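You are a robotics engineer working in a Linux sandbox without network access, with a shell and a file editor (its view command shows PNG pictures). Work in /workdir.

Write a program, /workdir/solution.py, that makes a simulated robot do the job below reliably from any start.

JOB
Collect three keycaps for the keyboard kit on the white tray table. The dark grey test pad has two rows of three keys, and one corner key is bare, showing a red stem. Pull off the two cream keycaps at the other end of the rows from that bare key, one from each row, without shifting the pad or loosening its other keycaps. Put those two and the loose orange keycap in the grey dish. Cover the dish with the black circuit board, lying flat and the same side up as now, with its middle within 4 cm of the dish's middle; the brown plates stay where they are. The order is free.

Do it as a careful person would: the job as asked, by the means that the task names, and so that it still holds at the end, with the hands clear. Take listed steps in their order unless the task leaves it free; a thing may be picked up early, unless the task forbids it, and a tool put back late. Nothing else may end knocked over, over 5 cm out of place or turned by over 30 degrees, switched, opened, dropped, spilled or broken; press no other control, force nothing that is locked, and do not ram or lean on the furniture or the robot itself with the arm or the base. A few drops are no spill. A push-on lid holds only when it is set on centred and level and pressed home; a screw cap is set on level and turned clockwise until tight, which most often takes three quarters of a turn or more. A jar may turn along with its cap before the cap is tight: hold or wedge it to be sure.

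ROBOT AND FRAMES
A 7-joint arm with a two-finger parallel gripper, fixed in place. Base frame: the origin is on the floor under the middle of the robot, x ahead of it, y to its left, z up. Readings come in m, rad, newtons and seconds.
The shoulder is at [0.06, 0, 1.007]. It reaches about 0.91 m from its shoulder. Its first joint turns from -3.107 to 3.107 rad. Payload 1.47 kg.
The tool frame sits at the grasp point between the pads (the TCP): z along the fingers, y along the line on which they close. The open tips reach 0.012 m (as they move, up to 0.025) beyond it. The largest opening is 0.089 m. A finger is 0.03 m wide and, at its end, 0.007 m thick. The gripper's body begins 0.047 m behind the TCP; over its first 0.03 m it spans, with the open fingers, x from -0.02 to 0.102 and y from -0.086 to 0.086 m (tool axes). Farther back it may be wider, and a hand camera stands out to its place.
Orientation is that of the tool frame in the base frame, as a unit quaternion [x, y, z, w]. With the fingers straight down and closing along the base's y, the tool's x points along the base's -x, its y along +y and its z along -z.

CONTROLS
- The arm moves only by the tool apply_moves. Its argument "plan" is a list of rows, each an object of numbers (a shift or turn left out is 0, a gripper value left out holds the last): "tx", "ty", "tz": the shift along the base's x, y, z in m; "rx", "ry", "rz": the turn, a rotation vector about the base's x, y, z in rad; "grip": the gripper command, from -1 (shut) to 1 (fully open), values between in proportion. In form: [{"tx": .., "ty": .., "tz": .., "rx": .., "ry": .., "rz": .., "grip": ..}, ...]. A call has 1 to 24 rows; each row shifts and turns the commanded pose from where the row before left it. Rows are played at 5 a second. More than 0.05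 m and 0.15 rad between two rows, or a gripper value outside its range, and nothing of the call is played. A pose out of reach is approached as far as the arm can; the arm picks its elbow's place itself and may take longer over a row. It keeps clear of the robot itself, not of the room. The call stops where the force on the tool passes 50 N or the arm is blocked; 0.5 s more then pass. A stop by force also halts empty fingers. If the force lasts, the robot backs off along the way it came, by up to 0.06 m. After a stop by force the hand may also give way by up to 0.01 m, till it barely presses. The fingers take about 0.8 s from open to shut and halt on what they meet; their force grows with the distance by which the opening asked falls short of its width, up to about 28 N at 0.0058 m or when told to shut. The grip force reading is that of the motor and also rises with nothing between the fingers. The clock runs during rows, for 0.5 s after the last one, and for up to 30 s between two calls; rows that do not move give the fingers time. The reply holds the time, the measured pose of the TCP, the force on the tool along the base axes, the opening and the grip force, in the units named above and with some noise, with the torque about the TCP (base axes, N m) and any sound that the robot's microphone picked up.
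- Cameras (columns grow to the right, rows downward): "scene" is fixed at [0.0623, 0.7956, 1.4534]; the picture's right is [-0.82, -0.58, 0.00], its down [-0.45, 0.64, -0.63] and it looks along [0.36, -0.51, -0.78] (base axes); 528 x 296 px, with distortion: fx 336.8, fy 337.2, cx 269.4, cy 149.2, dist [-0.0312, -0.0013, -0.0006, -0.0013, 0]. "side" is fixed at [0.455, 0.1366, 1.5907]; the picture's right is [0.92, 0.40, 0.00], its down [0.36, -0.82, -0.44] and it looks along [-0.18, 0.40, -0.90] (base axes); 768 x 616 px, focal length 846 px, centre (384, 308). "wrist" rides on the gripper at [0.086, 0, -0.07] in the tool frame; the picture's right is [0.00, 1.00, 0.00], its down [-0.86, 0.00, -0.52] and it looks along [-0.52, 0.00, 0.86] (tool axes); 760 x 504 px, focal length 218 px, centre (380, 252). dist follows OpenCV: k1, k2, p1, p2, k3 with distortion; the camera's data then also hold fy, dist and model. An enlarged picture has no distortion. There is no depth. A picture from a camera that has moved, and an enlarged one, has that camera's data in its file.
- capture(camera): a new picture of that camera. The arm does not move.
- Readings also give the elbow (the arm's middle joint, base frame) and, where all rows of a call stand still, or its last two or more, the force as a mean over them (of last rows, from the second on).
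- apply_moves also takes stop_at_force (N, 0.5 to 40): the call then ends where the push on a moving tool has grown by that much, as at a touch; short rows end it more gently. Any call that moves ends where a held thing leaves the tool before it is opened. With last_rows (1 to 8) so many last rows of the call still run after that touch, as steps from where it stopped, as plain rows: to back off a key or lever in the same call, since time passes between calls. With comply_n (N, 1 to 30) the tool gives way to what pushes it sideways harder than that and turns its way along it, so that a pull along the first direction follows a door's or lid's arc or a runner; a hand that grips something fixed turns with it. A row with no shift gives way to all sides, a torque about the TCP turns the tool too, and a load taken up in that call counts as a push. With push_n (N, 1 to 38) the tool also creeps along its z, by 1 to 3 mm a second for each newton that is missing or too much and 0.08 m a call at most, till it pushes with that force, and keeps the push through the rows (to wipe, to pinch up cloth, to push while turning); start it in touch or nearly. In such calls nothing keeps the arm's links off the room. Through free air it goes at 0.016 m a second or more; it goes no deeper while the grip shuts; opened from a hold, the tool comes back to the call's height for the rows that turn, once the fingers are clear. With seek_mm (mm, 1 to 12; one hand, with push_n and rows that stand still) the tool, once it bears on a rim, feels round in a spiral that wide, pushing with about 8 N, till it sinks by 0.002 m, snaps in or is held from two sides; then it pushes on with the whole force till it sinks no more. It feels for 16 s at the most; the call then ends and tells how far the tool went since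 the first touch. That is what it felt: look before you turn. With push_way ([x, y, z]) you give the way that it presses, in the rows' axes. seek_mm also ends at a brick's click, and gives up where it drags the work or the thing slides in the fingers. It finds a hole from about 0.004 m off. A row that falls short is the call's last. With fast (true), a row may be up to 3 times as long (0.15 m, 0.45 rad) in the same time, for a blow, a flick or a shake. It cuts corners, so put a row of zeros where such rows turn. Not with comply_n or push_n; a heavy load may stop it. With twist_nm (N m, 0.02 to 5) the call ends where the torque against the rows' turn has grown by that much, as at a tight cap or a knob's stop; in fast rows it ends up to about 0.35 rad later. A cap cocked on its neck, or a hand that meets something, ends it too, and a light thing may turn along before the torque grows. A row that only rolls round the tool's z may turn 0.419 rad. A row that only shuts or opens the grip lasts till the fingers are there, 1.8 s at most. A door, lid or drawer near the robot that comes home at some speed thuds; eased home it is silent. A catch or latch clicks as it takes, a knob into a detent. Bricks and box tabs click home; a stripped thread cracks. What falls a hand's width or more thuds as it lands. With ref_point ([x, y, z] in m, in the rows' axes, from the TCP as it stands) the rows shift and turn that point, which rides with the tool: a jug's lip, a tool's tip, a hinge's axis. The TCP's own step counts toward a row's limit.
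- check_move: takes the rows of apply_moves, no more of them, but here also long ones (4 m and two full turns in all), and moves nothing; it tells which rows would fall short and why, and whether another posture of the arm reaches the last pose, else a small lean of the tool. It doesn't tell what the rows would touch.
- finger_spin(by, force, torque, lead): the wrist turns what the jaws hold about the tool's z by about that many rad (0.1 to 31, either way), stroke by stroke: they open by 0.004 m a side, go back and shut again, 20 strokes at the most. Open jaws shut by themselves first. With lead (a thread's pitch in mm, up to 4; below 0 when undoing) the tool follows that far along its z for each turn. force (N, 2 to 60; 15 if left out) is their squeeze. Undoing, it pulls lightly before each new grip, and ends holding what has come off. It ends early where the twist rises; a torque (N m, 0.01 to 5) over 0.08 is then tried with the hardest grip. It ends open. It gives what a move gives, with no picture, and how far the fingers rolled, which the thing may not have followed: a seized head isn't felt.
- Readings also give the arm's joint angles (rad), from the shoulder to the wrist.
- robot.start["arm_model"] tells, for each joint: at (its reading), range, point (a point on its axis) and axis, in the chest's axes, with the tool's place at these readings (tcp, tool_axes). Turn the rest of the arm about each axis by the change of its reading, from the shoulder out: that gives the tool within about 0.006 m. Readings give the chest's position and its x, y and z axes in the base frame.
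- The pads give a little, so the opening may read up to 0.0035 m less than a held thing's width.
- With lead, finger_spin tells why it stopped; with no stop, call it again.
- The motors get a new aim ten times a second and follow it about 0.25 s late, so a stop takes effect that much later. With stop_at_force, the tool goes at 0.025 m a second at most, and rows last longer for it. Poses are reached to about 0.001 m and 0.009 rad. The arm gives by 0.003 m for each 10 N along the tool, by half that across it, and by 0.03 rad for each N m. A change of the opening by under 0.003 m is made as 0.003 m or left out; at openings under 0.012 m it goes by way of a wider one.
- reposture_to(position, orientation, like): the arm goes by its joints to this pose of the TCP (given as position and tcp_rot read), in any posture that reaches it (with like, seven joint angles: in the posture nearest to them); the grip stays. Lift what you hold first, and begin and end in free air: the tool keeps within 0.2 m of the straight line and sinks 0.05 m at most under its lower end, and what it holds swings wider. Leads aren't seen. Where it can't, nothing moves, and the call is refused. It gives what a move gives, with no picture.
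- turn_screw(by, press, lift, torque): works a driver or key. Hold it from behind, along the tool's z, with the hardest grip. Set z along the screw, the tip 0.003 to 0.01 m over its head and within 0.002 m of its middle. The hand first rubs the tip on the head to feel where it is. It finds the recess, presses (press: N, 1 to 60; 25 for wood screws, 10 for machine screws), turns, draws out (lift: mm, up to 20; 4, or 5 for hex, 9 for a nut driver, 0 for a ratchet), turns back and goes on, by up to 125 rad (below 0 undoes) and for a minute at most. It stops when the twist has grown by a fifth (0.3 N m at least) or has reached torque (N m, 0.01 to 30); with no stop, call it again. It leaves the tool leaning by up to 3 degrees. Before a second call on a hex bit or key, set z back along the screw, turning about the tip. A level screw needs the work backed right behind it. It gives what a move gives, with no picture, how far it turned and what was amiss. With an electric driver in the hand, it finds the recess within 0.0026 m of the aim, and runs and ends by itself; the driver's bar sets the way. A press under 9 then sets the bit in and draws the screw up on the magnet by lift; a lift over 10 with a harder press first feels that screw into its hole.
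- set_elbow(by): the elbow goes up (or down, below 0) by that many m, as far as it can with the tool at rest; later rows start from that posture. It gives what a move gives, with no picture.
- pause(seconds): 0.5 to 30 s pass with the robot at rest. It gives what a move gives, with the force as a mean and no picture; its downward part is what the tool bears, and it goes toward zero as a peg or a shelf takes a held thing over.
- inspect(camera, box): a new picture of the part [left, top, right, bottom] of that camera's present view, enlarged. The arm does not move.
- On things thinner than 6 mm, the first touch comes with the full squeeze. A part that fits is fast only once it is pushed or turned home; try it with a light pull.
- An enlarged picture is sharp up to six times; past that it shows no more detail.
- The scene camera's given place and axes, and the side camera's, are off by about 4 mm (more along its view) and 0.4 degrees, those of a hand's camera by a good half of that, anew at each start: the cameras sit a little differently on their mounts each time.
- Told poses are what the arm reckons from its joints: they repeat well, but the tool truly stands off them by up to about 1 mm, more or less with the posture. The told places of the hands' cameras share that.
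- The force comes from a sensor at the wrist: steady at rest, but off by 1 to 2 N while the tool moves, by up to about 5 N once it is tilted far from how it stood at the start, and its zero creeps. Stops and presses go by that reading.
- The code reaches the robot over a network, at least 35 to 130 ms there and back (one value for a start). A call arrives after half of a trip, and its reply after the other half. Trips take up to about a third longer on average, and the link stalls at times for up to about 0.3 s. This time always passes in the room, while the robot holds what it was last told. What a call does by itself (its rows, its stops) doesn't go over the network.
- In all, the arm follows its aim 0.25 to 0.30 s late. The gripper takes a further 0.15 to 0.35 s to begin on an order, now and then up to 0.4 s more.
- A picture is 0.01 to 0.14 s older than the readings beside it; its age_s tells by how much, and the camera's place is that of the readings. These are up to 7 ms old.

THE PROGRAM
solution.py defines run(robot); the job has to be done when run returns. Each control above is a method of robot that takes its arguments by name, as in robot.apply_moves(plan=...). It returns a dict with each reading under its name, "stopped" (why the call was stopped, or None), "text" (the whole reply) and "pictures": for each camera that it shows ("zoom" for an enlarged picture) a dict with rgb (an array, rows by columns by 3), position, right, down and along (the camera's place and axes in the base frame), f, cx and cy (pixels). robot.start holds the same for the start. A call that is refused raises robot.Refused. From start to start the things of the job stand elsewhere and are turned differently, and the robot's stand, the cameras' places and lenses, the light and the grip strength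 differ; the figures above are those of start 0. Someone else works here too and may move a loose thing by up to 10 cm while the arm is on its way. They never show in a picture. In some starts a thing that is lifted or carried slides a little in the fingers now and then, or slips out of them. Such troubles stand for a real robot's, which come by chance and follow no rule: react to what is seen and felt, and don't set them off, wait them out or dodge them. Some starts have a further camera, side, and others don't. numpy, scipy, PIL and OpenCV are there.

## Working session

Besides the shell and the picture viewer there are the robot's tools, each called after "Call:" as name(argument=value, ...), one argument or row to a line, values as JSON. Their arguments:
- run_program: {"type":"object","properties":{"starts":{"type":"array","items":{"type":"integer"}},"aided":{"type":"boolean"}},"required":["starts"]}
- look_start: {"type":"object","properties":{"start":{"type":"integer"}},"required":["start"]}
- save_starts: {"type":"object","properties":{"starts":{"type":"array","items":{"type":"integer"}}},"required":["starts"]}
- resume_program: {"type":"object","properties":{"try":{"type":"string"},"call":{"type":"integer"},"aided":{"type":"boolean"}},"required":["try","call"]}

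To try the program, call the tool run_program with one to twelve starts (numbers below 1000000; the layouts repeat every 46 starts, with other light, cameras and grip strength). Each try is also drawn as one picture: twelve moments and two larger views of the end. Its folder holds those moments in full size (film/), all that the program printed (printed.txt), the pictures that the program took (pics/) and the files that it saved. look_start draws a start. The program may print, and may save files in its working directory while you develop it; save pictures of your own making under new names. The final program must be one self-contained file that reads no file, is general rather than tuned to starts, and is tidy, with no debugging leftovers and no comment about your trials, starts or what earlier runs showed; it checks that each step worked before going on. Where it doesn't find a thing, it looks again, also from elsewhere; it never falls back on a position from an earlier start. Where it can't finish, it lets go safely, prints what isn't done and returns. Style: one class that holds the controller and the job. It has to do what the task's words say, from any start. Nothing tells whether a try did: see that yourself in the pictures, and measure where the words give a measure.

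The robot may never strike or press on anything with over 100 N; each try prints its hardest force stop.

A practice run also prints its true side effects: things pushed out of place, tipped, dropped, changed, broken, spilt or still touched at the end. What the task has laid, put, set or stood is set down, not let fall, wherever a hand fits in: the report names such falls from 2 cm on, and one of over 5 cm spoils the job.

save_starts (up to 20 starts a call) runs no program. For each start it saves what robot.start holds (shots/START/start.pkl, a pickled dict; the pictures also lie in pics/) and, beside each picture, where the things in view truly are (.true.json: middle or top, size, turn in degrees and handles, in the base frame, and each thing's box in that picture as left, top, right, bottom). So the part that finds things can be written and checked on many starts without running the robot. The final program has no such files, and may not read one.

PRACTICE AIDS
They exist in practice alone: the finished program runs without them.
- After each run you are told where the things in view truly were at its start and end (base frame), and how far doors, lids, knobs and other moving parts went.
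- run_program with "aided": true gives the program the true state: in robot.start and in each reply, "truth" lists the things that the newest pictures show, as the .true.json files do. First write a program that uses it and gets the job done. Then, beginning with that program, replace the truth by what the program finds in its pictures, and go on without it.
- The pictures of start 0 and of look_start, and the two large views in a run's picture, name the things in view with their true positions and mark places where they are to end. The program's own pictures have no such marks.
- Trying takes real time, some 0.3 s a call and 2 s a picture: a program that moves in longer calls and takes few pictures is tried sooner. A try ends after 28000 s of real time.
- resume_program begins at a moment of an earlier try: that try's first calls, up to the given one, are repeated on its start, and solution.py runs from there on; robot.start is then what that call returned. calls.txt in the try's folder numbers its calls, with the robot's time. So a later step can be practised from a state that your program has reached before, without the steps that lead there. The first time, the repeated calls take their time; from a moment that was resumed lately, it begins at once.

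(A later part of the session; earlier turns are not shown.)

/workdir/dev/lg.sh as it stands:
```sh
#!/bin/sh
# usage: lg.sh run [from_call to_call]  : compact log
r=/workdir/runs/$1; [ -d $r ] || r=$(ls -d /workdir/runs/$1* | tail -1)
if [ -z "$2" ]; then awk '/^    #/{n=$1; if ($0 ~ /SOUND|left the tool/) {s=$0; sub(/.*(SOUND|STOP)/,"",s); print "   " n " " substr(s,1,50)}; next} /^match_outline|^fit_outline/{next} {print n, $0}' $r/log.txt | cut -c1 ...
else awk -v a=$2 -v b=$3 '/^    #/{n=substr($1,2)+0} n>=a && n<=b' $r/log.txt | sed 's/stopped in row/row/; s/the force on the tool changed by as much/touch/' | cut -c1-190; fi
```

```bash
cd /workdir; sed -n 1080,1615p dev/sol.py | head -c 29000
```

```text
            return (np.round(offset.real / spacing) + len(places) * np.round(offset.imag / spacing)).astype(int)

        cells, origin = cell(shifts[:, :2] @ [1, 1j]) + len(places) ** 2 // 2, middle[:2] @ [1, 1j]
        scores = np.zeros((len(CAP_TURNS), len(shifts)))
        for view in views:
            edges, ink = self.cap_clues(view, places)
            for turn, body in enumerate(centres[:, None] + corners):
                start, end, top = self.cap_sketch(body, view["position"], middle[2])
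                points = start + (end - start) * np.linspace(0.15, 0.85, 7)[:, None]
                along = edges.take(cells[:, None, None] + cell(points - origin), mode="clip").mean(1)
                fits = -(along * np.exp(-2j * np.angle(end - start))).real
                scores[turn] += 1 - np.sqrt(np.average((1 - fits) ** 2, 1, np.abs(end - start)))
                if top is not None:
                    scores[turn] += np.minimum(1.1 * ink.take(cells + cell(top - origin), mode="clip"), 0.27) - 0.05
        # A cap that lies flat is likelier than one that leans or stands on its side.
        scores = scores / len(views) - 0.03 * (np.abs(CAP_TURNS[:, 2, 2:]) < 0.99)
        # The board's tabs and the bare switches have edges much like a cap's.
        scores -= 0.08 * ((self.box_distance(near + shifts, self.plates, PLATES_HALF) < 0)
                          | (self.box_distance(near + shifts, self.pad, KEYS_HALF) < 0))
        return [(score, centres[turn] + shift, CAP_TURNS[turn])
                for score, turn, shift in zip(scores.max(0), scores.argmax(0), shifts)]

    def match_on_floors(self, views, middle, half, stride, wanted=None):
        """The matches in a small square, each at the height of what lies under its place."""
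        places = self.grid(middle, half, stride).reshape(-1, 3)
        floors = self.floor_at(places)
        steps = np.round((floors - self.level) / 0.004)
        for step in np.unique(steps[wanted(places)] if wanted else steps):
            near = self.lifted(middle, floors[steps == step].mean())
            yield from compress(self.match_caps(views, near, half, stride), steps == step)

    def spot_caps(self, view, middle, half, wanted):
        """The caps that a view shows in a square at wanted places, best first."""
        matches = [match for tile in self.grid(middle, half - 0.015, 0.03).reshape(-1, 3)
                   for match in self.match_on_floors([view], tile, 0.015, 0.0015, wanted)]
        caps = []
        for match in sorted(matches, key=lambda match: -match[0]):
            if match[0] > 0.6 and all(
                    np.linalg.norm((match[1] - cap[1])[:2]) > (0.014 if match[0] > 0.7 else 0.021) for cap in caps):
                caps.append(match)
        return [cap for cap in caps if wanted(cap[1]) and not self.shows_stem(view, cap[1])]

    def lies_astray(self, places):
        """Which places are on the tray but neither in the dish, nor on a capped key, nor on a bare stem."""
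        return ((self.box_distance(places, self.tray, TRAY_HALF) < -0.004)
                & (self.box_distance(places, self.dish, DISH_HALF) > -0.004)
                & (self.key_distance(places, [*OTHER_KEYS, *self.capped]) > 0.009)
                & (self.key_distance(places, self.bare) > 0.0035))

    def key_distance(self, places, keys):
        return np.min([np.linalg.norm((places - self.pad_point(key))[..., :2], axis=-1) for key in keys], 0)

    def measure_cap(self, views, near, half):
        """The score, the centre and the axes of the cap near a place in close views."""
        for reach, stride in ((half, 0.0015), (0.0015, 0.0005)):
            score, near, axes = max(self.match_on_floors(views, near, reach, stride), key=lambda match: match[0])
        return score, near, axes

    def locate_cap(self, near):
        """Look at a place from several sides until it is clear. Returns the cap's centre and axes, or None."""
        # One view does not tell a cap's height, so it is enough only on even ground.
        views, even = [], np.ptp(self.floor_at(self.grid(near, 0.015, 0.003))) < 0.002
        for view in islice(self.views_around(near, 0.07, 0.05, 0.06), 3):
            views.append(view)
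            score, centre, axes = self.measure_cap(views, near, 0.012)
            if (even and score > 0.85) or (len(views) > 1 and not 0.35 < score < 0.7):
                break
        self.fit_tray(view)
        if score < 0.55 or not self.lies_astray(centre) or self.shows_stem(view, centre):
            return None
        return centre, axes

    def plan_grasp(self, cap, failed):
        """The grasp nearest to square and centred that leaves room for the fingers."""
        centre, turn = cap
        best = (np.inf,)
        for yaw in np.radians(np.arange(0, 360, 5)):
            axes = self.yawed(yaw)
            opening = np.ptp(CAP_CORNERS @ turn.T @ axes[:, 1]) + 0.008
            effort = 0.3 * self.wrist_turn(centre, yaw)[1] + 12 * np.arccos(min(np.abs(axes[:, 1] @ turn).max(), 1))
            for offset in np.arange(-0.01, 0.0101, 0.002):
                place = centre + offset * axes[:, 0]
                prints = place + self.finger_prints(opening) @ axes.T
                room = self.clearance(prints, centre[2] - 0.003, dish=False).min()
                beside_dish = self.box_distance(place + self.finger_prints(opening + 2 * FINGER_FLARE) @ axes.T,
                                                self.dish, DISH_HALF).min()
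                cost = (effort + 400 * abs(offset) + 5000 * max(0.003 - room, 0)
                        + 100 * max(0.01 - min(room, beside_dish), 0) + 8 * (beside_dish < 0.003)
                        + 5000 * max(self.overreach(place + 0.02 * UP), 0))
                cost += sum(20 for spot, heading in failed if np.linalg.norm((spot - place)[:2]) < 0.005
                            and abs(self.wrap(heading - yaw, np.pi)) < 0.3)
                if cost < best[0]:
                    best = (cost, place, axes, opening)
        return best[1:]

    @staticmethod
    def tries_at(place, failed):
        return sum(np.linalg.norm((spot - place)[:2]) < 0.015 for spot, _ in failed)

    def pick_cap(self, near, failed):
        """Pick up the loose cap near a place. Returns whether it hangs in the fingers."""
        if self.box_distance(near, self.pad_case(), PAD_HALF) < 0.02 and self.find_pad() is None:
            return False
        cap = self.locate_cap(near)
        if cap is None:
            failed += [(near, np.nan)] * 2
            return False
        place, axes, opening = self.plan_grasp(cap, failed)
        if (place[2] < self.level + DISH_HEIGHT + 0.002
                and self.make_room(place + self.finger_prints(opening + 2 * FINGER_FLARE) @ axes.T, 0.003)):
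            return False
        arrived = self.travel(self.lifted(place, self.carry_height() + 0.03), self.tool(axes))
        score, centre, _ = self.measure_cap([self.look(cap[0], 0.045)], cap[0], 0.006)
        failed.append((place, self.yaw_of(axes)))
        if not arrived or (score < 0.5 and self.tries_at(place, failed) < 2):
            return False
        if score > 0.62:
            place = place + axes[:, 1] * ((centre - cap[0]) @ axes[:, 1])
        self.set_opening(opening)
        if not self.move(place + (0.018 + self.tip_reach(opening)) * UP, self.tool(axes), 0.01, 0.0007, guarded=True):
            return False
        if self.key_distance(place + self.finger_prints(opening) @ axes.T, self.bare).min() < 0.006:
            # A finger is over a bare stem and has to stop short of pressing it.
            if self.feel(-UP, self.tips[2] - self.pad_height(place, STEM_DEPTH - 0.001), 0.001):
                return False
        elif self.touch_down(place - CAP_HEIGHT / 2 * UP) > 0.008:
            return False
        else:
            self.play([self.row(0.0025 * UP)])
        self.set_opening(max(opening - 0.018, 0.003))
        if not self.holding:
            self.set_opening(opening)
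            return False
        self.move(self.lifted(self.position, self.carry_height() + self.tip_reach(self.opening)), step=0.008)
        return self.holding

    def plan_release(self, opening):
        """A free place in the dish and the tool's axes for letting go there."""
        middle, frame = self.dish
        caps = [cap[0] for cap in self.caps_in_dish()]
        footprint = np.vstack([self.finger_prints(opening), self.finger_prints(0)])
        best = (np.inf,)
        for quarter in range(4):
            axes = frame @ self.yawed(quarter * np.pi / 2)
            effort = self.wrist_turn(middle, self.yaw_of(axes))[1]
            for spot in self.grid(np.zeros(3), 0.036, 0.003).reshape(-1, 3):
                place = middle + frame @ spot
                room = self.clearance(place + footprint @ axes.T, self.level + DISH_FLOOR, caps).min()
                cost = (effort + 2000 * max(0.009 - room, 0) + 5000 * max(self.overreach(place + 0.03 * UP), 0)
                        - (0 if caps else 60 * np.linalg.norm(spot)))
                if cost < best[0] and self.box_distance(place, self.dish, DISH_HALF) < -0.015:
                    best = (cost, place, axes)
        return best[1:]

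    def carry(self, place, axes):
        """Take a held cap to above a place, low unless the pad's cord and plug are in the way."""
        height = self.carry_height()
        if self.pad:
            lead = self.pad[0] + self.pad[1] @ LEAD_MIDDLE, self.pad[1]
            if self.box_distance(np.linspace(self.position, place, 30), lead, LEAD_HALF).min() < 0.015:
                height = max(height, self.level + LEAD_HEIGHT + 0.006)
        height += self.tip_reach(self.opening)
        self.move(self.lifted(self.position, height), step=0.01)
        return self.holding and self.move(self.lifted(place, height), self.tool(axes), step=0.025)

    def put_in_dish(self):
        """Carry the held cap to the dish and set it down. Returns whether it was still held there."""
        release = self.opening + 0.007
        for _ in range(5):
            arrived = self.carry(*self.plan_release(release))
            if not self.holding:
                return False
            drift = self.track_dish(self.views_of_dish())
            if drift is None:
                self.move(self.position, self.tool(self.yawed(self.heading + np.pi)))
                drift = self.track_dish([self.look()])
            if arrived and drift is not None and drift < 0.006:
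                break
        self.touch_down(self.lifted(self.position, self.level + DISH_FLOOR), doubt=0.008)
        if not self.holding:
            return False
        self.set_opening(release)
        self.move(self.position + 0.03 * UP, step=0.01)
        return True

    def tip_cap_over(self, cap, attempt):
        """Push over a cap that stands or leans in the dish, where it would prop up the board."""
        centre, turn = cap
        others = [other[0] for other in self.caps_in_dish() if np.linalg.norm(other[0] - centre) > 0.001]
        floor, lean = self.level + DISH_FLOOR, np.arctan2(turn[1, 2], turn[0, 2]) - np.pi / 2

        def cost(angle):
            room = self.clearance(centre + 0.012 * self.yawed(lean + angle)[:, 1], floor, others)
            return 500 * max(0.008 - room, 0) + 3 * abs(np.sin(angle)) - (-1) ** attempt * np.cos(angle)

        axes = self.yawed(lean + min(np.radians(np.arange(0, 360, 30)), key=cost))
        prints = centre + self.finger_prints(0) @ axes.T
        sweep = np.vstack([prints - distance * axes[:, 1] for distance in (0.017, 0.002)])
        height = 0.0115 if self.clearance(sweep, floor).min() > 0.001 else DISH_HEIGHT - DISH_FLOOR + 0.001
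        start = self.lifted(centre - 0.017 * axes[:, 1], floor + height + self.tip_reach(0))
        if (self.travel(start + 0.012 * UP, self.tool(self.easiest(start, axes)), 0)
                and self.move(start, step=0.002, tolerance=0.0007, guarded=True)):
            self.feel(axes[:, 1], 0.015, 0.002)
        self.move(self.position + 0.03 * UP, step=0.01)

    # ----------------------------------------------------------------- the board

    def measure_board(self):
        """Measure the board's whole pose from two sides. Returns the last view, or None if unsure."""
        middle, yaw = self.board[0], self.yaw_of(self.board[1])
        axes = self.easiest(middle, self.yawed(yaw))
        views = []
        for side in sorted((1, -1), key=lambda side: side * axes[:, 1] @ (middle - self.position)):
            place = middle + 0.02 * axes[:, 0] + side * 0.04 * axes[:, 1] + 0.12 * UP
            self.travel(self.within_reach(place), self.tool(axes))
            views.append(self.look(middle, 0.135))
        whole, views = views[1], [self.beside_dish(view) for view in views]
        fits = []
        for view in views:
            score, pose = self.spot_board(view, middle, 0.04, 0.002, self.level + np.array([0.006, 0.013, 0.02]),
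                                          yaw + np.radians(np.arange(-30, 31, 2)))
            for _ in range(3):
                agreement, pose = self.fit_board(views, pose, may_tilt=True)
            brownness = (np.median(self.orangeness(self.sample(whole, self.grid(pose[0], 0.02, 0.002))[0]))
                         - np.median(self.orangeness(whole["rgb"].astype(np.float32))))
            fits.append((agreement * (score > 0.5 and brownness < 0.25), pose))
        agreement, pose = max(fits, key=lambda fit: fit[0])
        if agreement < 0.6:
            return None
        self.board = pose
        return whole

    def find_board(self):
        """Measure the board where it was, or else wherever it shows. Returns a view of it, or None."""
        view = self.measure_board()
        for wide in () if view else self.surveys():
            score, pose = self.spot_board(self.beside_dish(wide), self.tray[0], 0.2, 0.003,
                                          self.level + np.array([0.005, 0.018]))
            if score > 0.55:
                self.board = pose
            view = self.measure_board()
            if view:
                break
        return view

    def track_plates(self, view):
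        """Follow the plates, which the fingers and the board drag a little."""
        view, (middle, axes) = self.masked(self.beside_dish(view), self.board_body(self.board)), self.plates
        score, pose = self.match_outline(view, PLATES_OUTLINE, self.lifted(middle, self.level + PLATES_HEIGHT), 0.02,
                                         0.001, self.yaw_of(axes) + np.radians(np.arange(-10, 11)), 2, 1, 0.3)
        if score > 0.6:
            self.plates = pose

    def resting_board(self):
        """The board's pose; if it is nearly level, exactly as it would rest on what is under it."""
        middle, axes = self.board
        heights = self.level + BOARD_THICKNESS + np.array([0, PLATES_HEIGHT, DISH_HEIGHT])
        height = heights[np.argmin(np.abs(heights - middle[2]))]
        if self.tilt_of(axes) < np.radians(2) and abs(height - middle[2]) < 0.002:
            return self.lifted(middle, height), self.yawed(self.yaw_of(axes))
        return middle, axes

    def board_lies_low(self):
        return self.board[0][2] < self.level + BOARD_HEIGHT + 0.002

    @staticmethod
    def finger_gaps(width):
        """How far the open fingers stand off the board's straight edge and its stepped edge."""
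        return np.array([0.0034, 0.0094] if width == BOARD_WIDTH else [0.0046, 0.0034])

    def pinch_prints(self, pose, along, width, gaps):
        """Points under the finger at the board's straight edge, and under the one at its stepped edge."""
        middle, axes = pose
        return [middle + np.array([(along + x, edge + side * y, 0) for x in np.linspace(-0.5, 0.5, 5) * FINGER_WIDTH
                                   for y in (gap, gap + FINGER_THICKNESS)]) @ axes.T
                for side, edge, gap in zip((-1, 1), np.array([0, width]) - BOARD_WIDTH / 2, gaps)]

    def plan_pinch(self, failed):
        """Where to pinch the board, how the hand leans against it, and how deep the fingers can go.

        A finger that only stands beside the board holds the straight edge and the lower steps, but
        it rides over the blunt edge of the highest step.
        """
        middle, axes = pose = self.resting_board()
        sides, low, best = np.array([-1, 1]), self.board_lies_low(), (np.inf,)
        for along, width in BOARD_GRIPS:
            spot = middle + axes @ (along, (width - BOARD_WIDTH) / 2, 0)
            prints = self.pinch_prints(pose, along, width, self.finger_gaps(width))
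            grounds = np.array([self.ground(points, dish=not low) for points in prints])
            effort = (abs(along - 0.003) + self.plan_cover(axes, along, width)[0]
                      + 20 * max(self.overreach(spot + 0.04 * UP), 0) + 0.04 * failed.count(width)
                      + 0.1 * (low and self.box_distance(np.vstack(prints), self.dish, DISH_HALF).min() < 0.009))
            for lean in np.radians(np.arange(-12, 13, 2)):
                frame = Rotation.from_rotvec(lean * axes[:, 0]).as_matrix() @ axes
                slopes = sides * frame[2, 1]
                lowest = spot[2] + slopes * width / 2 + np.minimum(slopes, 0) * FINGER_THICKNESS
                depth = (lowest - grounds).min()
                holds = np.minimum(depth - sides * width / 2 * np.sin(lean), 0.004)
                needed = [0.0015, 0.004 if width == BOARD_WIDTH else 0.0015]
                cost = (effort + 0.1 * abs(lean) + 200 * np.maximum(needed - holds, 0).sum()
                        - 20 * holds.max() - 5 * holds.min())
                if cost < best[0]:
                    best = (cost, along, width, lean, depth)
        return best[1:]

    def lift_board(self, along, width, lean, room):
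        """Pinch the board by its long edges and lift it. Returns whether it is held."""
        middle, axes = pose = self.resting_board()
        gaps, low = self.finger_gaps(width), self.board_lies_low()
        if low and self.make_room(np.vstack(self.pinch_prints(pose, along, width, gaps + FINGER_FLARE)), 0.004):
            return False
        spot, opening = middle + axes @ (along, (width - BOARD_WIDTH) / 2, 0), width + gaps.sum()
        rotation = self.tool(self.easiest(spot, axes))
        if not self.travel(spot + (0.025 + self.tip_reach(0.06)) * axes[:, 2], rotation):
            return False
        view = self.look()
        agreement, seen = self.fit_board([self.beside_dish(view)], pose)
        if agreement < 0.5 or np.linalg.norm((seen[0] - middle)[:2]) > 0.004:
            return False
        self.track_dish([view])
        if low and width == BOARD_WIDTH and self.tilt_of(axes) < 0.01:
            # The ledge beside the board is too narrow to feel for, so its height is taken from the board.
            self.move(spot + (0.008 + self.tip_reach(0.06)) * UP, rotation, step=0.01)
            error = self.touch_down(spot)
            self.play([self.row(0.004 * UP)])
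            if abs(error) > 0.0045:
                return False
            middle, spot = middle + error * UP, spot + error * UP
        rotation = Rotation.from_rotvec(lean * axes[:, 0]) * rotation
        normal = -rotation.apply(UP)
        # The fingertips sink as they shut, and one that meets the ground is meant to bear on it.
        depth = min(room + 0.0036, 0.0052 + width / 2 * abs(lean)) - self.tip_reach(width) + self.tip_reach(opening)
        tips = spot + (gaps[1] - gaps[0]) / 2 * axes[:, 1] - depth * normal
        self.set_opening(opening)
        self.move(tips + (depth + 0.004 + width / 2 * abs(lean) + self.tip_reach(opening)) * normal,
                  rotation, 0.003, 0.0006, guarded=True)
        if (self.feel(-normal, (self.tips - tips) @ normal, 0.0008)
                and (spot - self.tips) @ normal < min(room, depth) - 0.002):
            return False
        self.set_opening(width - 0.008)
        middle = middle + ((self.tips - spot) @ axes[:, 1]) * axes[:, 1]
        self.grasp = (self.rotation.inv().apply(middle - self.position), self.rotation.inv().as_matrix() @ axes,
                      along, width)
        if self.holds_board():
            rise = max(self.level + DISH_HEIGHT + 0.006 - self.tips[2], 0.006)
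            self.play([self.row(rise * part * UP) for part in (0.15, 0.25, 0.3, 0.3)])
        elif self.holding:
            self.set_opening(opening)
        return self.holds_board()

    def holds_board(self):
        return abs(self.opening - self.grasp[3]) < 0.003

    def held_board(self):
        return self.position + self.rotation.apply(self.grasp[0]), self.rotation.as_matrix() @ self.grasp[1]

    def plan_cover(self, axes, along, width):
        """The cost and the pose of the best way to lay a board that is gripped so on the dish."""
        middle, frame = self.dish
        frame = frame @ self.yawed(np.pi * (frame[:, 0] @ axes[:, 0] < 0))
        points = self.lifted(self.along_outline(BOARD_OUTLINE, 0.01)[0]) @ frame.T
        best = (np.inf,)
        for shift in np.arange(-0.021, 0.022, 0.003):
            place = middle + shift * frame[:, 0] - 0.005 * frame[:, 1]
            room = self.clearance(place + points, self.level + DISH_HEIGHT).min()
            cost = (abs(shift) + 10 * max(0.004 - room, 0)
                    + 20 * max(self.overreach(place + along * frame[:, 0] + 0.025 * UP), 0))
            if width < BOARD_WIDTH:
                prints = np.vstack(self.pinch_prints((place, frame), along, width, (0, 0)))
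                cost += 2 * max(0.003 - self.clearance(prints, self.level + DISH_HEIGHT - 0.006).min(), 0)
            if cost < best[0]:
                best = (cost, (place, frame))
        return best

    def carry_board(self, place, frame):
        """Move the held board, level and just above the rim. Returns whether it is still held."""
        height = self.level + DISH_HEIGHT + 0.006 + 0.03 * abs(self.grasp[2]) + self.tip_reach(self.opening)
        self.move(self.lifted(self.position, height),
                  Rotation.from_matrix(self.yawed(self.yaw_of(self.held_board()[1])) @ self.grasp[1].T), step=0.005)
        if self.holds_board():
            rotation = Rotation.from_matrix(frame @ self.grasp[1].T)
            self.move(self.lifted(place - rotation.apply(self.grasp[0]), height), rotation, step=0.02)
        self.board = self.held_board()
        return self.holds_board()

    def lay_board(self):
        """Set the held board down on the dish; if the dish is not under it, back on the plates."""
        self.board = self.held_board()
        for _ in range(3):
            self.track_dish(self.views_of_dish())
            if not self.carry_board(*self.plan_cover(self.board[1], *self.grasp[2:])[1]):
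                return
            if ((self.track_dish([self.look()]) or 0) < 0.012
                    and self.feel(-UP, self.board[0][2] - self.level - DISH_HEIGHT + 0.004, 0.0012)):
                break
        else:
            if self.carry_board(*self.plates):
                self.feel(-UP, self.board[0][2] - self.level, 0.0015)
        self.board = self.held_board()
        if self.holds_board():
            self.set_opening(self.grasp[3] + 0.006)

    def dish_lies_open(self):
        outline = self.board[0] + self.lifted(self.along_outline(BOARD_OUTLINE, 0.01)[0]) @ self.board[1].T
        return self.board_lies_low() and self.box_distance(outline, self.dish, DISH_HALF).min() > -0.005

    def dish_is_covered(self, tolerance):
        middle, axes = self.board
        return (np.linalg.norm((middle - self.dish[0])[:2]) < tolerance and self.tilt_of(axes) < np.radians(5)
                and abs(middle[2] - self.dish[0][2] - BOARD_THICKNESS) < 0.005)

    # ------------------------------------------------------------------- the job

    def take_stock(self):
        """Find and measure the tray, the pad, the board and the dish. Returns whether all are there."""
        if not (self.find_tray() and self.find_pad() and self.find_board()):
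            return False
        self.plates = self.board
        self.level = self.board[0][2] + self.feel_height(*self.board) - BOARD_HEIGHT
        return self.find_dish()

    def deliver(self, held):
        """Put a held cap in the dish and look at the dish; note where a cap may have got away."""
        held = held or self.holding
        if not (held and self.put_in_dish()):
            self.losses.append(self.tips)
        return self.find_dish(added=int(held))

    def collect_cream_caps(self):
        """Take the end caps off the pad. Returns whether both stems are bare."""
        keys_tried, failed, squeezes = [], [], 0
        for _ in range(14):
            view = self.find_pad()
            if view is None:
                return False
            askew = self.read_keys(view)
            if not (askew or self.capped):
                return True
            caps = self.losses and self.spot_caps(view, self.pad_point(END_KEYS.mean(0)), 0.03, self.lies_astray)
            strays = [centre for _, centre, _ in caps if self.tries_at(centre, failed) < 2]
            strays += [place for place in askew if self.tries_at(place, failed) < 6]
            if strays:
                self.deliver(self.pick_cap(strays[0], failed))
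            elif not self.capped:
                return False
            elif self.loose_caps < 2 and squeezes < 3:
                self.loosen_caps()
                squeezes += 1
            else:
                keys_tried.append(self.choose_key(keys_tried))
                self.deliver(self.pull_cap(keys_tried[-1], len(self.capped) == 2))
                squeezes = 0
        return False

    def stray_sightings(self):
        """Places outside the dish that may hold a cap: the orange one, then any that got away."""
        for view in self.surveys():
            place = self.spot_orange(view)
            if place is not None:
                if self.lies_astray(place):
                    yield place
                break
        middle, axes = self.tray
        places = [middle + axes @ (x, y, 0) for x in (-0.09, 0.09) for y in (-0.15, 0, 0.15)]
        places.sort(key=lambda place: np.linalg.norm(place - self.dish[0]))
        for near in self.losses[:-3:-1] + places:
            for view in islice(self.views_around(self.lifted(near, self.level), 0.15, 0.12, 0.035), 2):
                yield from (cap[1] for cap in self.spot_caps(view, near, 0.105, self.lies_astray))

    def fill_dish(self):
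        """Put every loose cap in the dish and lay it flat. Returns whether the dish then holds three."""
        failed = []
        for _ in range(12):
            if len(self.in_dish) >= 3:
                break
            near = next((place for place in self.stray_sightings() if self.tries_at(place, failed) < 4), None)
            if near is None or not self.deliver(self.pick_cap(near, failed)):
                break
        for attempt in range(4):
            # While one is missing, any cap may be lying on it.
            raised = [cap for cap in self.caps_in_dish() if abs(cap[1][2, 2]) < 0.95 or len(self.in_dish) < 3]
            if not raised:
                break
            self.tip_cap_over(raised[attempt % len(raised)], attempt // 2)
            self.find_dish()
        return len(self.in_dish) >= 3

    def cover_dish(self):
        """Lay the board on the dish. Returns whether it is then seen to lie there."""
        failed = []
        for attempt in range(10):
            view = self.find_board()
            if view is None:
                return False
            if attempt:
                self.track_dish([view], 0.13 if self.board_lies_low() else 0.045)
                if self.dish_is_covered(0.025 if attempt < 4 else 0.035):
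                    return True
                self.track_plates(view)
                if self.dish_lies_open() and not (self.find_dish() and self.fill_dish()):
                    return False
            pinch = self.plan_pinch(failed)
            if self.lift_board(*pinch):
                failed = []
                self.lay_board()
            else:
                failed.append(pinch[1])
            self.move(self.position + 0.025 * UP, step=0.005)
        return bool(self.find_board()) and self.dish_is_covered(0.035)

    def withdraw(self):
        """Set down whatever is still held, and take the hand clear."""
        if self.level is None:
            return
        if self.holding:
            self.feel(-UP, self.tips[2] - self.level, 0.0015)
            self.set_opening(min(self.opening + 0.007, FULL_OPENING))
        self.move(self.within_reach(self.lifted(self.position, max(self.level + 0.2, self.position[2]))))

    def run(self):
        steps = [(self.take_stock, "finding the tray, the test pad, the circuit board and the dish"),
                 (self.collect_cream_caps, "taking the two cream keycaps off the pad"),
                 (self.fill_dish, "putting the three keycaps in the dish"),
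           
```

```bash
cd /workdir; tail -25 dev/sol.py; ls runs | tail -12; cat dev/hook.py
```

```text
        """Set down whatever is still held, and take the hand clear."""
        if self.level is None:
            return
        if self.holding:
            self.feel(-UP, self.tips[2] - self.level, 0.0015)
            self.set_opening(min(self.opening + 0.007, FULL_OPENING))
        self.move(self.within_reach(self.lifted(self.position, max(self.level + 0.2, self.position[2]))))

    def run(self):
        steps = [(self.take_stock, "finding the tray, the test pad, the circuit board and the dish"),
                 (self.collect_cream_caps, "taking the two cream keycaps off the pad"),
                 (self.fill_dish, "putting the three keycaps in the dish"),
                 (self.cover_dish, "covering the dish with the circuit board")]
        try:
            while steps and steps[0][0]():
                del steps[0]
        except self.robot.Refused as refusal:
            print(f"The robot refused a call: {refusal}")
        finally:
            self.withdraw()
        print(f"Not done: {'; '.join(name for _, name in steps)}." if steps else "Done.")


def run(robot):
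    KeycapJob(robot).run()
067_start86
067_start87
067_start90
068_start86
069_start100
069_start102
069_start104
069_start118
069_start74
069_start92
069_start93
069_start95


# ======================= practice-only logging =======================
import time as _time, traceback as _tb, pickle as _pickle, base64 as _b64
_STATES = {}
_LOG = open("log.txt", "w")
def _fmt(v):
    if isinstance(v, dict): return "view" if "rgb" in v else str(list(v))
    if isinstance(v, Rotation): return "R(%.0f,tilt %.1f)" % (np.degrees(KeycapJob.yaw_of((v*FINGERS_DOWN.inv()).as_matrix())), np.degrees(KeycapJob.tilt_of((v*FINGERS_DOWN.inv()).as_matrix())))
    if isinstance(v, np.ndarray):
        if v.shape == (3, 3): return "A(%.1f,tilt %.1f)" % (np.degrees(KeycapJob.yaw_of(v)), np.degrees(KeycapJob.tilt_of(v)))
        return str(np.round(v, 4).tolist()) if v.size < 8 else "arr%s" % (v.shape,)
    if isinstance(v, (tuple, list)): return "(" + ",".join(_fmt(x) for x in v[:8]) + ")"
    if isinstance(v, (float, np.floating)): return "%.4f" % v if abs(v) > 2e-4 or v == 0 else "%.0fe-6" % (v * 1e6)
    return str(v)[:40]
class _Spy:
    WATCH = ("orange keycap", "grey test dish", "black circuit board", "six-key test pad", "keycap one", "keycap four", "keycap two", "keycap five", "brown stepped plate")
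    def __init__(s, robot):
        s._r = robot; s.start = dict(robot.start)
        if "wrist" not in (s.start.get("pictures") or {}): s.start["pictures"] = {c: robot.capture(camera=c)["pictures"][c] for c in ("wrist", "scene")}
        s.start.setdefault("chest position", [0, 0, 1.0069])
        s.Refused = robot.Refused; s.n = 0; s.T = {}; s.see(robot.start)
    def see(s, o):
        for t in o.get("truth", []) or []:
            if t["name"] in s.WATCH and "centre" in t and not ("plate" in t["name"] and t["centre"][2] < 0.7425):
                v = (t["centre"], t.get("yaw"), t.get("tilt")); old = s.T.get(t["name"])
                if old is None or np.abs(np.subtract(old[0], v[0])).max() > 0.0011 or abs((old[2] or 0)-(v[2] or 0)) > 1:
                    print("      TRUTH", t["name"], v, file=_LOG); s.T[t["name"]] = v
    def __getattr__(s, name):
        f = getattr(s._r, name)
        def call(**kw):
            o = f(**kw); s.n += 1
            if "position" in o:
                print("    #%d %s%s t%.0f p%s F%s M%s w%.4f g%.0f j7 %.2f%s%s" % (s.n, name[:5], len(kw.get("plan", [])) or "", o["clock"], o["position"], o.get("mean force", o["ft_force"]), o["wrist_torque"], o["gripper_width"], o["gripper_force"], o["joint angles"][6],
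                      " STOP " + o["stopped"][:60] if o["stopped"] else "", "".join(" SOUND %s" % v for k, v in o.items() if "sound" in k or "heard" in k)), file=_LOG, flush=True)
            else: print("    #%d %s %s" % (s.n, name, kw), file=_LOG, flush=True)
            s.see(o); return o
        return call
_STORY = []; _SHORT = dict(loosen_caps="loosen", pull_cap="pull", pick_cap="pick", put_in_dish="put", plan_nudge="nudge", tip_cap_over="tip", lift_board="lift", lay_board="lay", drag_board="drag", measure_pad="pad")
def _trace(name):
    f = getattr(KeycapJob, name)
    def g(self, *a, **k):
        r = f(self, *a, **k); print("%s -> %s" % (name, _fmt(r if name not in ("track_plates", "measure_board") else self.plates if name == "track_plates" else (r, self.board))), file=_LOG, flush=True)
        _STATES[self.robot.n] = _pickle.dumps({k: v for k, v in self.__dict__.items() if k not in ("robot", "reading")})
        if name in _SHORT: _STORY.append(_SHORT[name] + ("" if r is None else "-" if r is False else "+"))
        return r
    setattr(KeycapJob, name, g)
for _n in """spot_pad red_area fit_pad measure_pad read_keys track_pad choose_key loosen_caps lower_to_keys pinch_cap draw_cap_off pull_cap spot_orange spot_caps measure_cap plan_grasp pick_cap plan_release
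 locate_cap put_in_dish track_dish touch_down measure_board lift_board lay_board carry_board dish_is_covered find_tray find_dish plan_nudge tip_cap_over carry plan_pinch track_plates dish_shows_under_board""".split():
    if hasattr(KeycapJob, _n): _trace(_n)
def run(robot):
    job = KeycapJob(_Spy(robot))
    if "_STATE" in globals():
        job.robot.n = _STATE[0]; job.__dict__.update(_pickle.loads(_b64.b64decode(_STATE[1])))
    try: globals().get("_main", KeycapJob.run)(job)
    except Exception: print("".join(l for l in _tb.format_exc().splitlines(True) if "solution.py" in l or not l.startswith(" ")))
    _pickle.dump(_STATES, open("states.pkl", "wb"))
    print(" ".join(_STORY)); print("t=%.0f calls=%d level=%.4f" % (job.reading["clock"], job.robot.n, job.level or 0))
```

```bash
cd /workdir; sh dev/lg.sh $(ls runs | grep '^069' | grep 100) | cut -c1-150 | head -120
```

```text
       TRUTH keycap four ([0.507, 0.411, 0.765], 85.0, 0)
       TRUTH keycap one ([0.488, 0.413, 0.765], 85.0, 0)
       TRUTH orange keycap ([0.324, 0.374, 0.744], 30.0, 0)
       TRUTH black circuit board ([0.237, 0.518, 0.747], -90.0, 0)
       TRUTH grey test dish ([0.355, 0.5, 0.749], -90.0, 0)
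       TRUTH six-key test pad ([0.474, 0.433, 0.751], 85.0, 0)
       TRUTH brown stepped plate ([0.236, 0.516, 0.744], -90.0, 0)
       TRUTH keycap two ([0.49, 0.432, 0.765], 85.0, 0)
       TRUTH keycap five ([0.509, 0.43, 0.765], 85.0, 0)
#3 find_tray -> True
#6 spot_pad -> ([0.4954, 0.428, 0.7686],A(84.0,tilt 0.0))
#8 spot_pad -> None
#16 fit_pad -> (100e-6,([0.4989, 0.4312, 0.7707],A(85.2,tilt 0.1)),[0.0007, 0.0003, 0.0002, -0.0054, 0.0066, 0.0017])
#22 touch_down -> -0.0013
#23 measure_pad -> True
#27 red_area -> 47e-6
#31 measure_board -> (view,([0.2354, 0.5165, 0.747],A(92.3,tilt 0.9)))
#36 touch_down -> 0.0002
#43 track_dish -> 0.0000
#43 spot_caps -> ()
#43 find_dish -> True
#45 track_pad -> True
#45 red_area -> 0.0000
#45 red_area -> 0.0000
#45 read_keys -> ()
#48 track_pad -> True
#50 lower_to_keys -> [0.4965, 0.4042, 0.756]
#52 touch_down -> 139e-6
   #53  pop, pop
#53       TRUTH keycap four ([0.507, 0.411, 0.765], 85.0, 2)
#54       TRUTH keycap one ([0.488, 0.413, 0.765], 86.0, 2)
#55       TRUTH keycap one ([0.489, 0.412, 0.767], 86.0, 3)
#55       TRUTH six-key test pad ([0.474, 0.433, 0.753], 85.0, 2)
#55       TRUTH keycap five ([0.509, 0.43, 0.767], 85.0, 2)
#55       TRUTH keycap two ([0.49, 0.431, 0.767], 85.0, 2)
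#56       TRUTH keycap four ([0.507, 0.41, 0.767], 86.0, 0)
#56       TRUTH keycap one ([0.488, 0.412, 0.767], 85.0, 0)
#56       TRUTH six-key test pad ([0.474, 0.433, 0.751], 85.0, 0)
#56       TRUTH keycap two ([0.49, 0.431, 0.765], 85.0, 0)
#56       TRUTH keycap five ([0.509, 0.429, 0.765], 85.0, 0)
#58 loosen_caps -> None
#62 track_pad -> True
#62 red_area -> 0.0000
#62 red_area -> 0.0000
#62 read_keys -> ()
#62 choose_key -> [-0.019, 0.0095]
#65 track_pad -> True
#68 lower_to_keys -> [0.4885, 0.4044, 0.7649]
#70 touch_down -> -0.0014
#72       TRUTH keycap four ([0.508, 0.411, 0.765], 85.0, 0)
#72 pinch_cap -> True
#73       TRUTH keycap four ([0.508, 0.41, 0.767], 85.0, 0)
#73       TRUTH keycap one ([0.489, 0.412, 0.77], 85.0, 1)
#75       TRUTH keycap one ([0.489, 0.412, 0.773], 85.0, 1)
#76 draw_cap_off -> True
#77       TRUTH keycap one ([0.489, 0.4, 0.784], 85.0, 1)
#78       TRUTH keycap one ([0.49, 0.399, 0.785], 85.0, 27)
#78 pull_cap -> True
#78 plan_release -> ([0.3633, 0.4765, 0.7578],A(-90.0,tilt 0.0))
#79       TRUTH keycap one ([0.491, 0.399, 0.801], 85.0, 27)
#80       TRUTH keycap one ([0.452, 0.425, 0.801], 87.0, 27)
#81       TRUTH keycap one ([0.47, 0.425, 0.76], 87.0, 180)
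#83 DROP cap 0.30513588096747346
#83 carry -> False
#83 put_in_dish -> False
#86 track_dish -> 0.0000
#86 spot_caps -> ()
#88 spot_caps -> ()
#90 spot_caps -> ()
#92 spot_caps -> ()
#92 find_dish -> True
#94 track_pad -> True
#94 red_area -> 0.0000
#94 red_area -> 46e-6
#94 read_keys -> ()
#94 spot_caps -> ()
#94 choose_key -> [-0.019, -0.0095]
#97 track_pad -> True
#99 lower_to_keys -> [0.5071, 0.4029, 0.7645]
#101 pinch_cap -> True
#102       TRUTH keycap four ([0.509, 0.41, 0.769], 85.0, 0)
#104       TRUTH keycap four ([0.509, 0.41, 0.772], 85.0, 0)
#105 draw_cap_off -> True
#106       TRUTH keycap four ([0.507, 0.398, 0.783], 85.0, 0)
#106 pull_cap -> True
#106 plan_release -> ([0.3633, 0.4765, 0.7578],A(-90.0,tilt 0.0))
#107       TRUTH keycap four ([0.507, 0.399, 0.801], 85.0, 0)
#108       TRUTH keycap four ([0.363, 0.484, 0.8], 90.0, 0)
#108 carry -> True
#109 track_dish -> 0.0015
#110       TRUTH keycap four ([0.363, 0.484, 0.754], 90.0, 0)
#111       TRUTH keycap four ([0.363, 0.484, 0.749], 90.0, 0)
#111 touch_down -> 0.0022
#113 put_in_dish -> True
#117 track_dish -> 0.0000
#117 spot_caps -> ((0.9167,[0.3618, 0.484, 0.7483],A(0.0,tilt 0.0)))
#117 find_dish -> True
#119 track_pad -> True
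#119 red_area -> 47e-6
#119 red_area -> 46e-6
#119 read_keys -> ()
#121 spot_orange -> [0.3249, 0.378, 0.7458]
#124 measure_cap -> (1.0316,[0.3234, 0.374, 0.7443],A(30.0,tilt 0.0))
#124 locate_cap -> ([0.3234, 0.374, 0.7443],A(30.0,tilt 0.0))
#124 plan_grasp -> ([0.3208, 0.3836, 0.7443],A(105.0,tilt 0.0),0.0300)
#127       TRUTH orange keycap ([0.27, 0.388, 0.745], 33.0, 0)
#128       TRUTH orange keycap ([0.266, 0.389, 0.744], 34.0, 0)
#128 measure_cap -> (0.1862,[0.3269, 0.3725, 0.7443],A(5.0,tilt 180.0))
#128 pick_cap -> False
#129       TRUTH orange keycap ([0.241, 0.395, 0.744], 35.0, 0)
#131 track_dish -> 0.0000
#131 spot_caps -> ((0.9563,[0.3618, 0.4855, 0.7483],A(0.0,tilt 0.0)))
#131 find_dish -> True
#133 spot_orange -> [0.2441, 0.3982, 0.7458]
#136 measure_cap -> (1.0298,[0.2406, 0.3947, 0.7443],A(35.0,tilt 0.0))
#136 locate_cap -> ([0.2406, 0.3947, 0.7443],A(35.0,tilt 0.0))
#136 plan_grasp -> ([0.2406, 0.3947, 0.7443],A(125.0,tilt 0.0),0.0260)
#140 measure_cap -> (0.9571,[0.2401, 0.3947, 0.7443],A(35.0,tilt 0.0))
#144 touch_down -> 7e-6
#147       TRUTH orange keycap ([0.241, 0.395, 0.783], 35.0, 0)
```

```bash
cd /workdir; sh dev/lg.sh 069_start100 | cut -c1-150 | sed -n '121,330p' | grep -v "red_area\|track_pad"
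```

```text
#147 pick_cap -> True
#147 plan_release -> ([0.3618, 0.5215, 0.7578],A(90.0,tilt 0.0))
#148       TRUTH orange keycap ([0.241, 0.395, 0.801], 35.0, 0)
   #149  stopped in row 6: the held thing left the tool; t
#149       TRUTH orange keycap ([0.289, 0.508, 0.745], -100.0, 179)
#149 carry -> False
#149 put_in_dish -> False
#152 track_dish -> 0.0000
#152 spot_caps -> ((0.9651,[0.3618, 0.484, 0.7483],A(0.0,tilt 0.0)))
#154 spot_caps -> ((0.9945,[0.3618, 0.484, 0.7483],A(0.0,tilt 0.0)))
#156 spot_caps -> ((0.9520,[0.3633, 0.484, 0.7483],A(0.0,tilt 0.0)))
#158 spot_caps -> ((0.9936,[0.3633, 0.4855, 0.7483],A(5.0,tilt 0.0)))
#158 find_dish -> True
#160 spot_orange -> [0.2853, 0.5075, 0.7458]
#163 measure_cap -> (0.9537,[0.2888, 0.508, 0.7443],A(80.0,tilt 180.0))
#167 measure_cap -> (0.9511,[0.2888, 0.508, 0.7443],A(80.0,tilt 180.0))
#167 locate_cap -> ([0.2888, 0.508, 0.7443],A(80.0,tilt 180.0))
#167 plan_grasp -> ([0.2988, 0.508, 0.7443],A(0.0,tilt 0.0),0.0289)
#167 plan_nudge -> (0.0120,A(-90.0,tilt 0.0))
#173       TRUTH keycap four ([0.373, 0.494, 0.748], 76.0, 0)
#173       TRUTH grey test dish ([0.369, 0.511, 0.749], -104.0, 0)
#179 track_dish -> 0.0314
#181 track_dish -> 0.0015
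#181 spot_caps -> ((0.9735,[0.3723, 0.4945, 0.7483],A(80.0,tilt 0.0)))
#181 find_dish -> True
#181 pick_cap -> False
#182 track_dish -> 0.0000
#182 spot_caps -> ((0.9496,[0.3723, 0.4945, 0.7483],A(80.0,tilt 0.0)))
#182 find_dish -> True
#184 spot_orange -> [0.2829, 0.506, 0.7458]
#187 measure_cap -> (0.9528,[0.2889, 0.508, 0.7443],A(80.0,tilt 180.0))
#191 measure_cap -> (0.9523,[0.2889, 0.508, 0.7443],A(80.0,tilt 180.0))
#191 locate_cap -> ([0.2889, 0.508, 0.7443],A(80.0,tilt 180.0))
#191 plan_grasp -> ([0.2989, 0.508, 0.7443],A(0.0,tilt 0.0),0.0289)
#191 plan_nudge -> (0.0080,A(-105.0,tilt 0.0))
#197       TRUTH keycap four ([0.38, 0.5, 0.749], 64.0, 0)
#197       TRUTH grey test dish ([0.379, 0.518, 0.749], -116.0, 0)
#198       TRUTH keycap four ([0.378, 0.501, 0.748], 63.0, 0)
#198       TRUTH grey test dish ([0.377, 0.519, 0.749], -117.0, 0)
#203 track_dish -> 0.0158
#205 track_dish -> 0.0067
#205 spot_caps -> ((0.9560,[0.3768, 0.5005, 0.7483],A(65.0,tilt 0.0)))
#205 find_dish -> True
#205 pick_cap -> False
#206 track_dish -> 0.0000
#206 spot_caps -> ((0.9569,[0.3768, 0.5005, 0.7483],A(65.0,tilt 0.0)))
#206 find_dish -> True
#208 spot_orange -> [0.2839, 0.5086, 0.7458]
#211 measure_cap -> (0.9599,[0.2889, 0.5081, 0.7443],A(80.0,tilt 180.0))
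#215 measure_cap -> (0.9504,[0.2889, 0.5081, 0.7443],A(80.0,tilt 180.0))
#215 locate_cap -> ([0.2889, 0.5081, 0.7443],A(80.0,tilt 180.0))
#215 plan_grasp -> ([0.2988, 0.5064, 0.7443],A(-10.0,tilt 0.0),0.0260)
#219 measure_cap -> (0.8935,[0.2894, 0.5086, 0.7482],A(88.7,tilt 150.0))
#222 touch_down -> 0.0182
#222 pick_cap -> False
#226 track_dish -> 0.0015
#226 spot_caps -> ((0.9584,[0.3768, 0.502, 0.7483],A(60.0,tilt 0.0)))
#226 find_dish -> True
#228 spot_orange -> [0.2855, 0.5074, 0.7458]
#231 measure_cap -> (0.9515,[0.2885, 0.5084, 0.7443],A(80.0,tilt 180.0))
#235 measure_cap -> (0.9478,[0.2885, 0.5084, 0.7443],A(80.0,tilt 180.0))
#235 locate_cap -> ([0.2885, 0.5084, 0.7443],A(80.0,tilt 180.0))
#235 plan_grasp -> ([0.2983, 0.5101, 0.7443],A(-170.0,tilt 0.0),0.0311)
#235 plan_nudge -> (0.0100,A(-27.0,tilt 0.0))
#241       TRUTH keycap four ([0.381, 0.509, 0.748], 63.0, 0)
#241       TRUTH grey test dish ([0.381, 0.528, 0.749], -117.0, 0)
#247 track_dish -> 0.0101
#247 spot_caps -> ((0.9955,[0.3813, 0.5095, 0.7483],A(60.0,tilt 0.0)))
#247 find_dish -> True
#247 pick_cap -> False
#249 track_dish -> 0.0000
#249 spot_caps -> ((0.9588,[0.3813, 0.5095, 0.7483],A(60.0,tilt 0.0)))
#249 find_dish -> True
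#251 spot_orange -> [0.2864, 0.5076, 0.7458]
#254 measure_cap -> (0.9534,[0.2884, 0.5081, 0.7443],A(80.0,tilt 180.0))
#258 measure_cap -> (0.9502,[0.2884, 0.5081, 0.7443],A(80.0,tilt 180.0))
#258 locate_cap -> ([0.2884, 0.5081, 0.7443],A(80.0,tilt 180.0))
#258 plan_grasp -> ([0.2982, 0.5098, 0.7443],A(-170.0,tilt 0.0),0.0311)
#262 measure_cap -> (0.8587,[0.2894, 0.5086, 0.7443],A(85.0,tilt 180.0))
#265 touch_down -> 0.0181
#265 pick_cap -> False
#269 track_dish -> 0.0015
#269 spot_caps -> ((0.9599,[0.3798, 0.5095, 0.7483],A(65.0,tilt 0.0)))
#269 find_dish -> True
#271 spot_orange -> [0.284, 0.5059, 0.7458]
#274 measure_cap -> (0.9601,[0.289, 0.5084, 0.7443],A(80.0,tilt 180.0))
#278 measure_cap -> (0.9488,[0.289, 0.5084, 0.7443],A(80.0,tilt 180.0))
#278 locate_cap -> ([0.289, 0.5084, 0.7443],A(80.0,tilt 180.0))
#278 plan_grasp -> ([0.293, 0.5084, 0.7443],A(0.0,tilt 0.0),0.0289)
#282 measure_cap -> (0.8648,[0.289, 0.5079, 0.7443],A(85.0,tilt 180.0))
#286 touch_down -> 192e-6
#288       TRUTH orange keycap ([0.291, 0.508, 0.745], -90.0, 179)
#289       TRUTH orange keycap ([0.292, 0.509, 0.783], -90.0, 179)
#289 pick_cap -> True
#289 plan_release -> ([0.3974, 0.5421, 0.7578],A(63.0,tilt 0.0))
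#290       TRUTH orange keycap ([0.394, 0.539, 0.784], -29.0, 179)
#291       TRUTH orange keycap ([0.394, 0.539, 0.748], -24.0, 180)
#293 DROP cap 0.9703874713001932
#293 carry -> False
#293 put_in_dish -> False
#297 track_dish -> 0.0015
#297 spot_caps -> ((0.9816,[0.3813, 0.5095, 0.7483],A(60.0,tilt 0.0)),(0.9711,[0.3933, 0.5395, 0.7483],A(65.0,tilt 180.0)))
#297 find_dish -> True
#299 spot_orange -> [0.3973, 0.5351, 0.7458]
#301 spot_caps -> ()
#303 spot_caps -> ((0.6552,[0.4196, 0.457, 0.7486],A(-16.9,tilt 150.0)))
#308 measure_cap -> (0.6716,[0.4166, 0.459, 0.7496],A(-36.0,tilt 75.0))
#312 measure_cap -> (0.4781,[0.4176, 0.455, 0.7523],A(-30.0,tilt 75.0))
#316 measure_cap -> (0.4465,[0.4176, 0.4555, 0.7523],A(-30.0,tilt 75.0))
#316 locate_cap -> None
#316 pick_cap -> False
#319 track_dish -> 0.0015
#319 spot_caps -> ((0.9651,[0.3933, 0.538, 0.7483],A(65.0,tilt 180.0)),(0.9601,[0.3813, 0.508, 0.7483],A(65.0,tilt 0.0)))
#319 find_dish -> True
#321 spot_orange -> [0.3883, 0.5363, 0.7458]
#323 spot_caps -> ((0.6293,[0.4174, 0.4547, 0.7523],A(-30.0,tilt 75.0)))
#327 measure_cap -> (0.6939,[0.4164, 0.4587, 0.7496],A(-36.0,tilt 75.0))
#329 measure_cap -> (0.4962,[0.4174, 0.4552, 0.7523],A(-30.0,tilt 75.0))
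#331 measure_cap -> (0.4734,[0.4174, 0.4552, 0.7523],A(-30.0,tilt 75.0))
#331 locate_cap -> None
#331 pick_cap -> False
#333 track_dish -> 0.0000
#333 spot_caps -> ((0.9635,[0.3813, 0.5095, 0.7483],A(65.0,tilt 0.0)),(0.9593,[0.3933, 0.5395, 0.7483],A(65.0,tilt 180.0)))
#333 find_dish -> True
#335 spot_orange -> [0.3932, 0.5343, 0.7458]
#337 spot_caps -> ((0.6449,[0.4182, 0.453, 0.7523],A(-18.0,tilt 75.0)))
#339 spot_caps -> ()
#341 spot_caps -> ((0.6841,[0.4654, 0.4232, 0.7644],A(-89.0,tilt 150.0)))
#345 measure_cap -> (0.9896,[0.4694, 0.4247, 0.7605],A(85.0,tilt 180.0))
#347 measure_cap -> (0.9864,[0.4694, 0.4247, 0.7605],A(0.0,tilt 180.0))
#347 locate_cap -> ([0.4694, 0.4247, 0.7605],A(0.0,tilt 180.0))
#347 plan_grasp -> ([0.4614, 0.4247, 0.7605],A(0.0,tilt 0.0),0.0260)
#350 measure_cap -> (0.8380,[0.4689, 0.4242, 0.7605],A(85.0,tilt 180.0))
#354 touch_down -> -0.0002
#356       TRUTH keycap one ([0.47, 0.425, 0.761], 89.0, 176)
#357       TRUTH keycap one ([0.47, 0.424, 0.784], 89.0, 176)
#357 pick_cap -> True
#357 plan_release -> ([0.3529, 0.521, 0.7578],A(-27.0,tilt 0.0))
#358       TRUTH keycap one ([0.47, 0.424, 0.801], 89.0, 176)
#359       TRUTH keycap one ([0.463, 0.431, 0.801], 87.0, 176)
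#360       TRUTH keycap one ([0.457, 0.434, 0.76], 98.0, 180)
#362 DROP cap 0.06316277494228129
#362 carry -> False
#362 put_in_dish -> False
#365 track_dish -> 0.0015
#365 spot_caps -> ((1.0210,[0.3813, 0.5095, 0.7483],A(60.0,tilt 0.0)),(0.9604,[0.3933, 0.5395, 0.7483],A(65.0,tilt 180.0)))
#367 spot_caps -> ((0.9651,[0.3813, 0.5095, 0.7483],A(65.0,tilt 0.0)),(0.9538,[0.3933, 0.5395, 0.7483],A(65.0,tilt 180.0)))
#369 spot_caps -> ((0.9675,[0.3813, 0.5095, 0.7483],A(65.0,tilt 0.0)),(0.9563,[0.3933, 0.5395, 0.7483],A(65.0,tilt 180.0)))
#371 spot_caps -> ((0.9591,[0.3813, 0.5095, 0.7483],A(60.0,tilt 0.0)),(0.9518,[0.3933, 0.5395, 0.7483],A(65.0,tilt 180.0)))
#371 find_dish -> True
#373 spot_orange -> [0.3941, 0.5343, 0.7458]
#375 spot_caps -> ((0.9764,[0.4561, 0.4338, 0.7605],A(10.0,tilt 180.0)),(0.7843,[0.4501, 0.4533, 0.7645],A(-173.0,tilt 150.0)),(0.6736,[0.4486, 0.4128
#379 measure_cap -> (0.9787,[0.4561, 0.4343, 0.7605],A(5.0,tilt 180.0))
#379 locate_cap -> ([0.4561, 0.4343, 0.7605],A(5.0,tilt 180.0))
#379 plan_grasp -> ([0.4561, 0.4343, 0.7605],A(-175.0,tilt 0.0),0.0260)
#382 measure_cap -> (0.8521,[0.4561, 0.4338, 0.7634],A(-84.0,tilt 150.0))
#387 touch_down -> 88e-6
#389       TRUTH keycap one ([0.455, 0.434, 0.761], 94.0, 176)
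#390       TRUTH keycap one ([0.456, 0.434, 0.784], 94.0, 176)
#390 pick_cap -> True
#390 plan_release -> ([0.3529, 0.5225, 0.7578],A(153.0,tilt 0.0))
#391       TRUTH keycap one ([0.456, 0.434, 0.801], 94.0, 176)
#392       TRUTH keycap one ([0.352, 0.524, 0.801], 63.0, 175)
#392 carry -> True
#393 track_dish -> 0.0015
#394       TRUTH keycap one ([0.352, 0.523, 0.755], 63.0, 175)
#395       TRUTH keycap one ([0.352, 0.524, 0.749], 63.0, 175)
#395 touch_down -> 0.0024
#396       TRUTH keycap one ([0.352, 0.524, 0.748], 63.0, 180)
#397 put_in_dish -> True
#401 track_dish -> 0.0000
#401 spot_caps -> ((0.9666,[0.3933, 0.538, 0.7483],A(65.0,tilt 180.0)),(0.9662,[0.3798, 0.508, 0.7483],A(65.0,tilt 0.0)),(0.9497,[0.3513, 0.523, 0.748
#401 find_dish -> True
#405 measure_board -> (view,([0.2349, 0.5159, 0.7465],A(92.3,tilt 1.0)))
#405 plan_pinch -> (0.0030,0.0760,-0.0349,0.0029)
#408 track_dish -> 0.0015
#411 touch_down -> -103e-6
#416       TRUTH black circuit board ([0.234, 0.518, 0.747], -90.0, 0)
#416       TRUTH brown stepped plate ([0.238, 0.517, 0.744], -91.0, 0)
#417       TRUTH black circuit board ([0.233, 0.516, 0.763], -90.0, 1)
#417 lift_board -> True
#418 track_dish -> 0.0015
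#419       TRUTH black circuit board ([0.233, 0.517, 0.766], -90.0, 0)
#420       TRUTH black circuit board ([0.386, 0.525, 0.766], -120.0, 0)
#420 carry_board -> True
#421 track_dish -> None
#422       TRUTH black circuit board ([0.386, 0.526, 0.759], -120.0, 0)
#423 lay_board -> None
#430 measure_board -> (view,([0.383, 0.5256, 0.7592],A(62.7,tilt 1.4)))
#430 track_dish -> None
#430 dish_is_covered -> True
```

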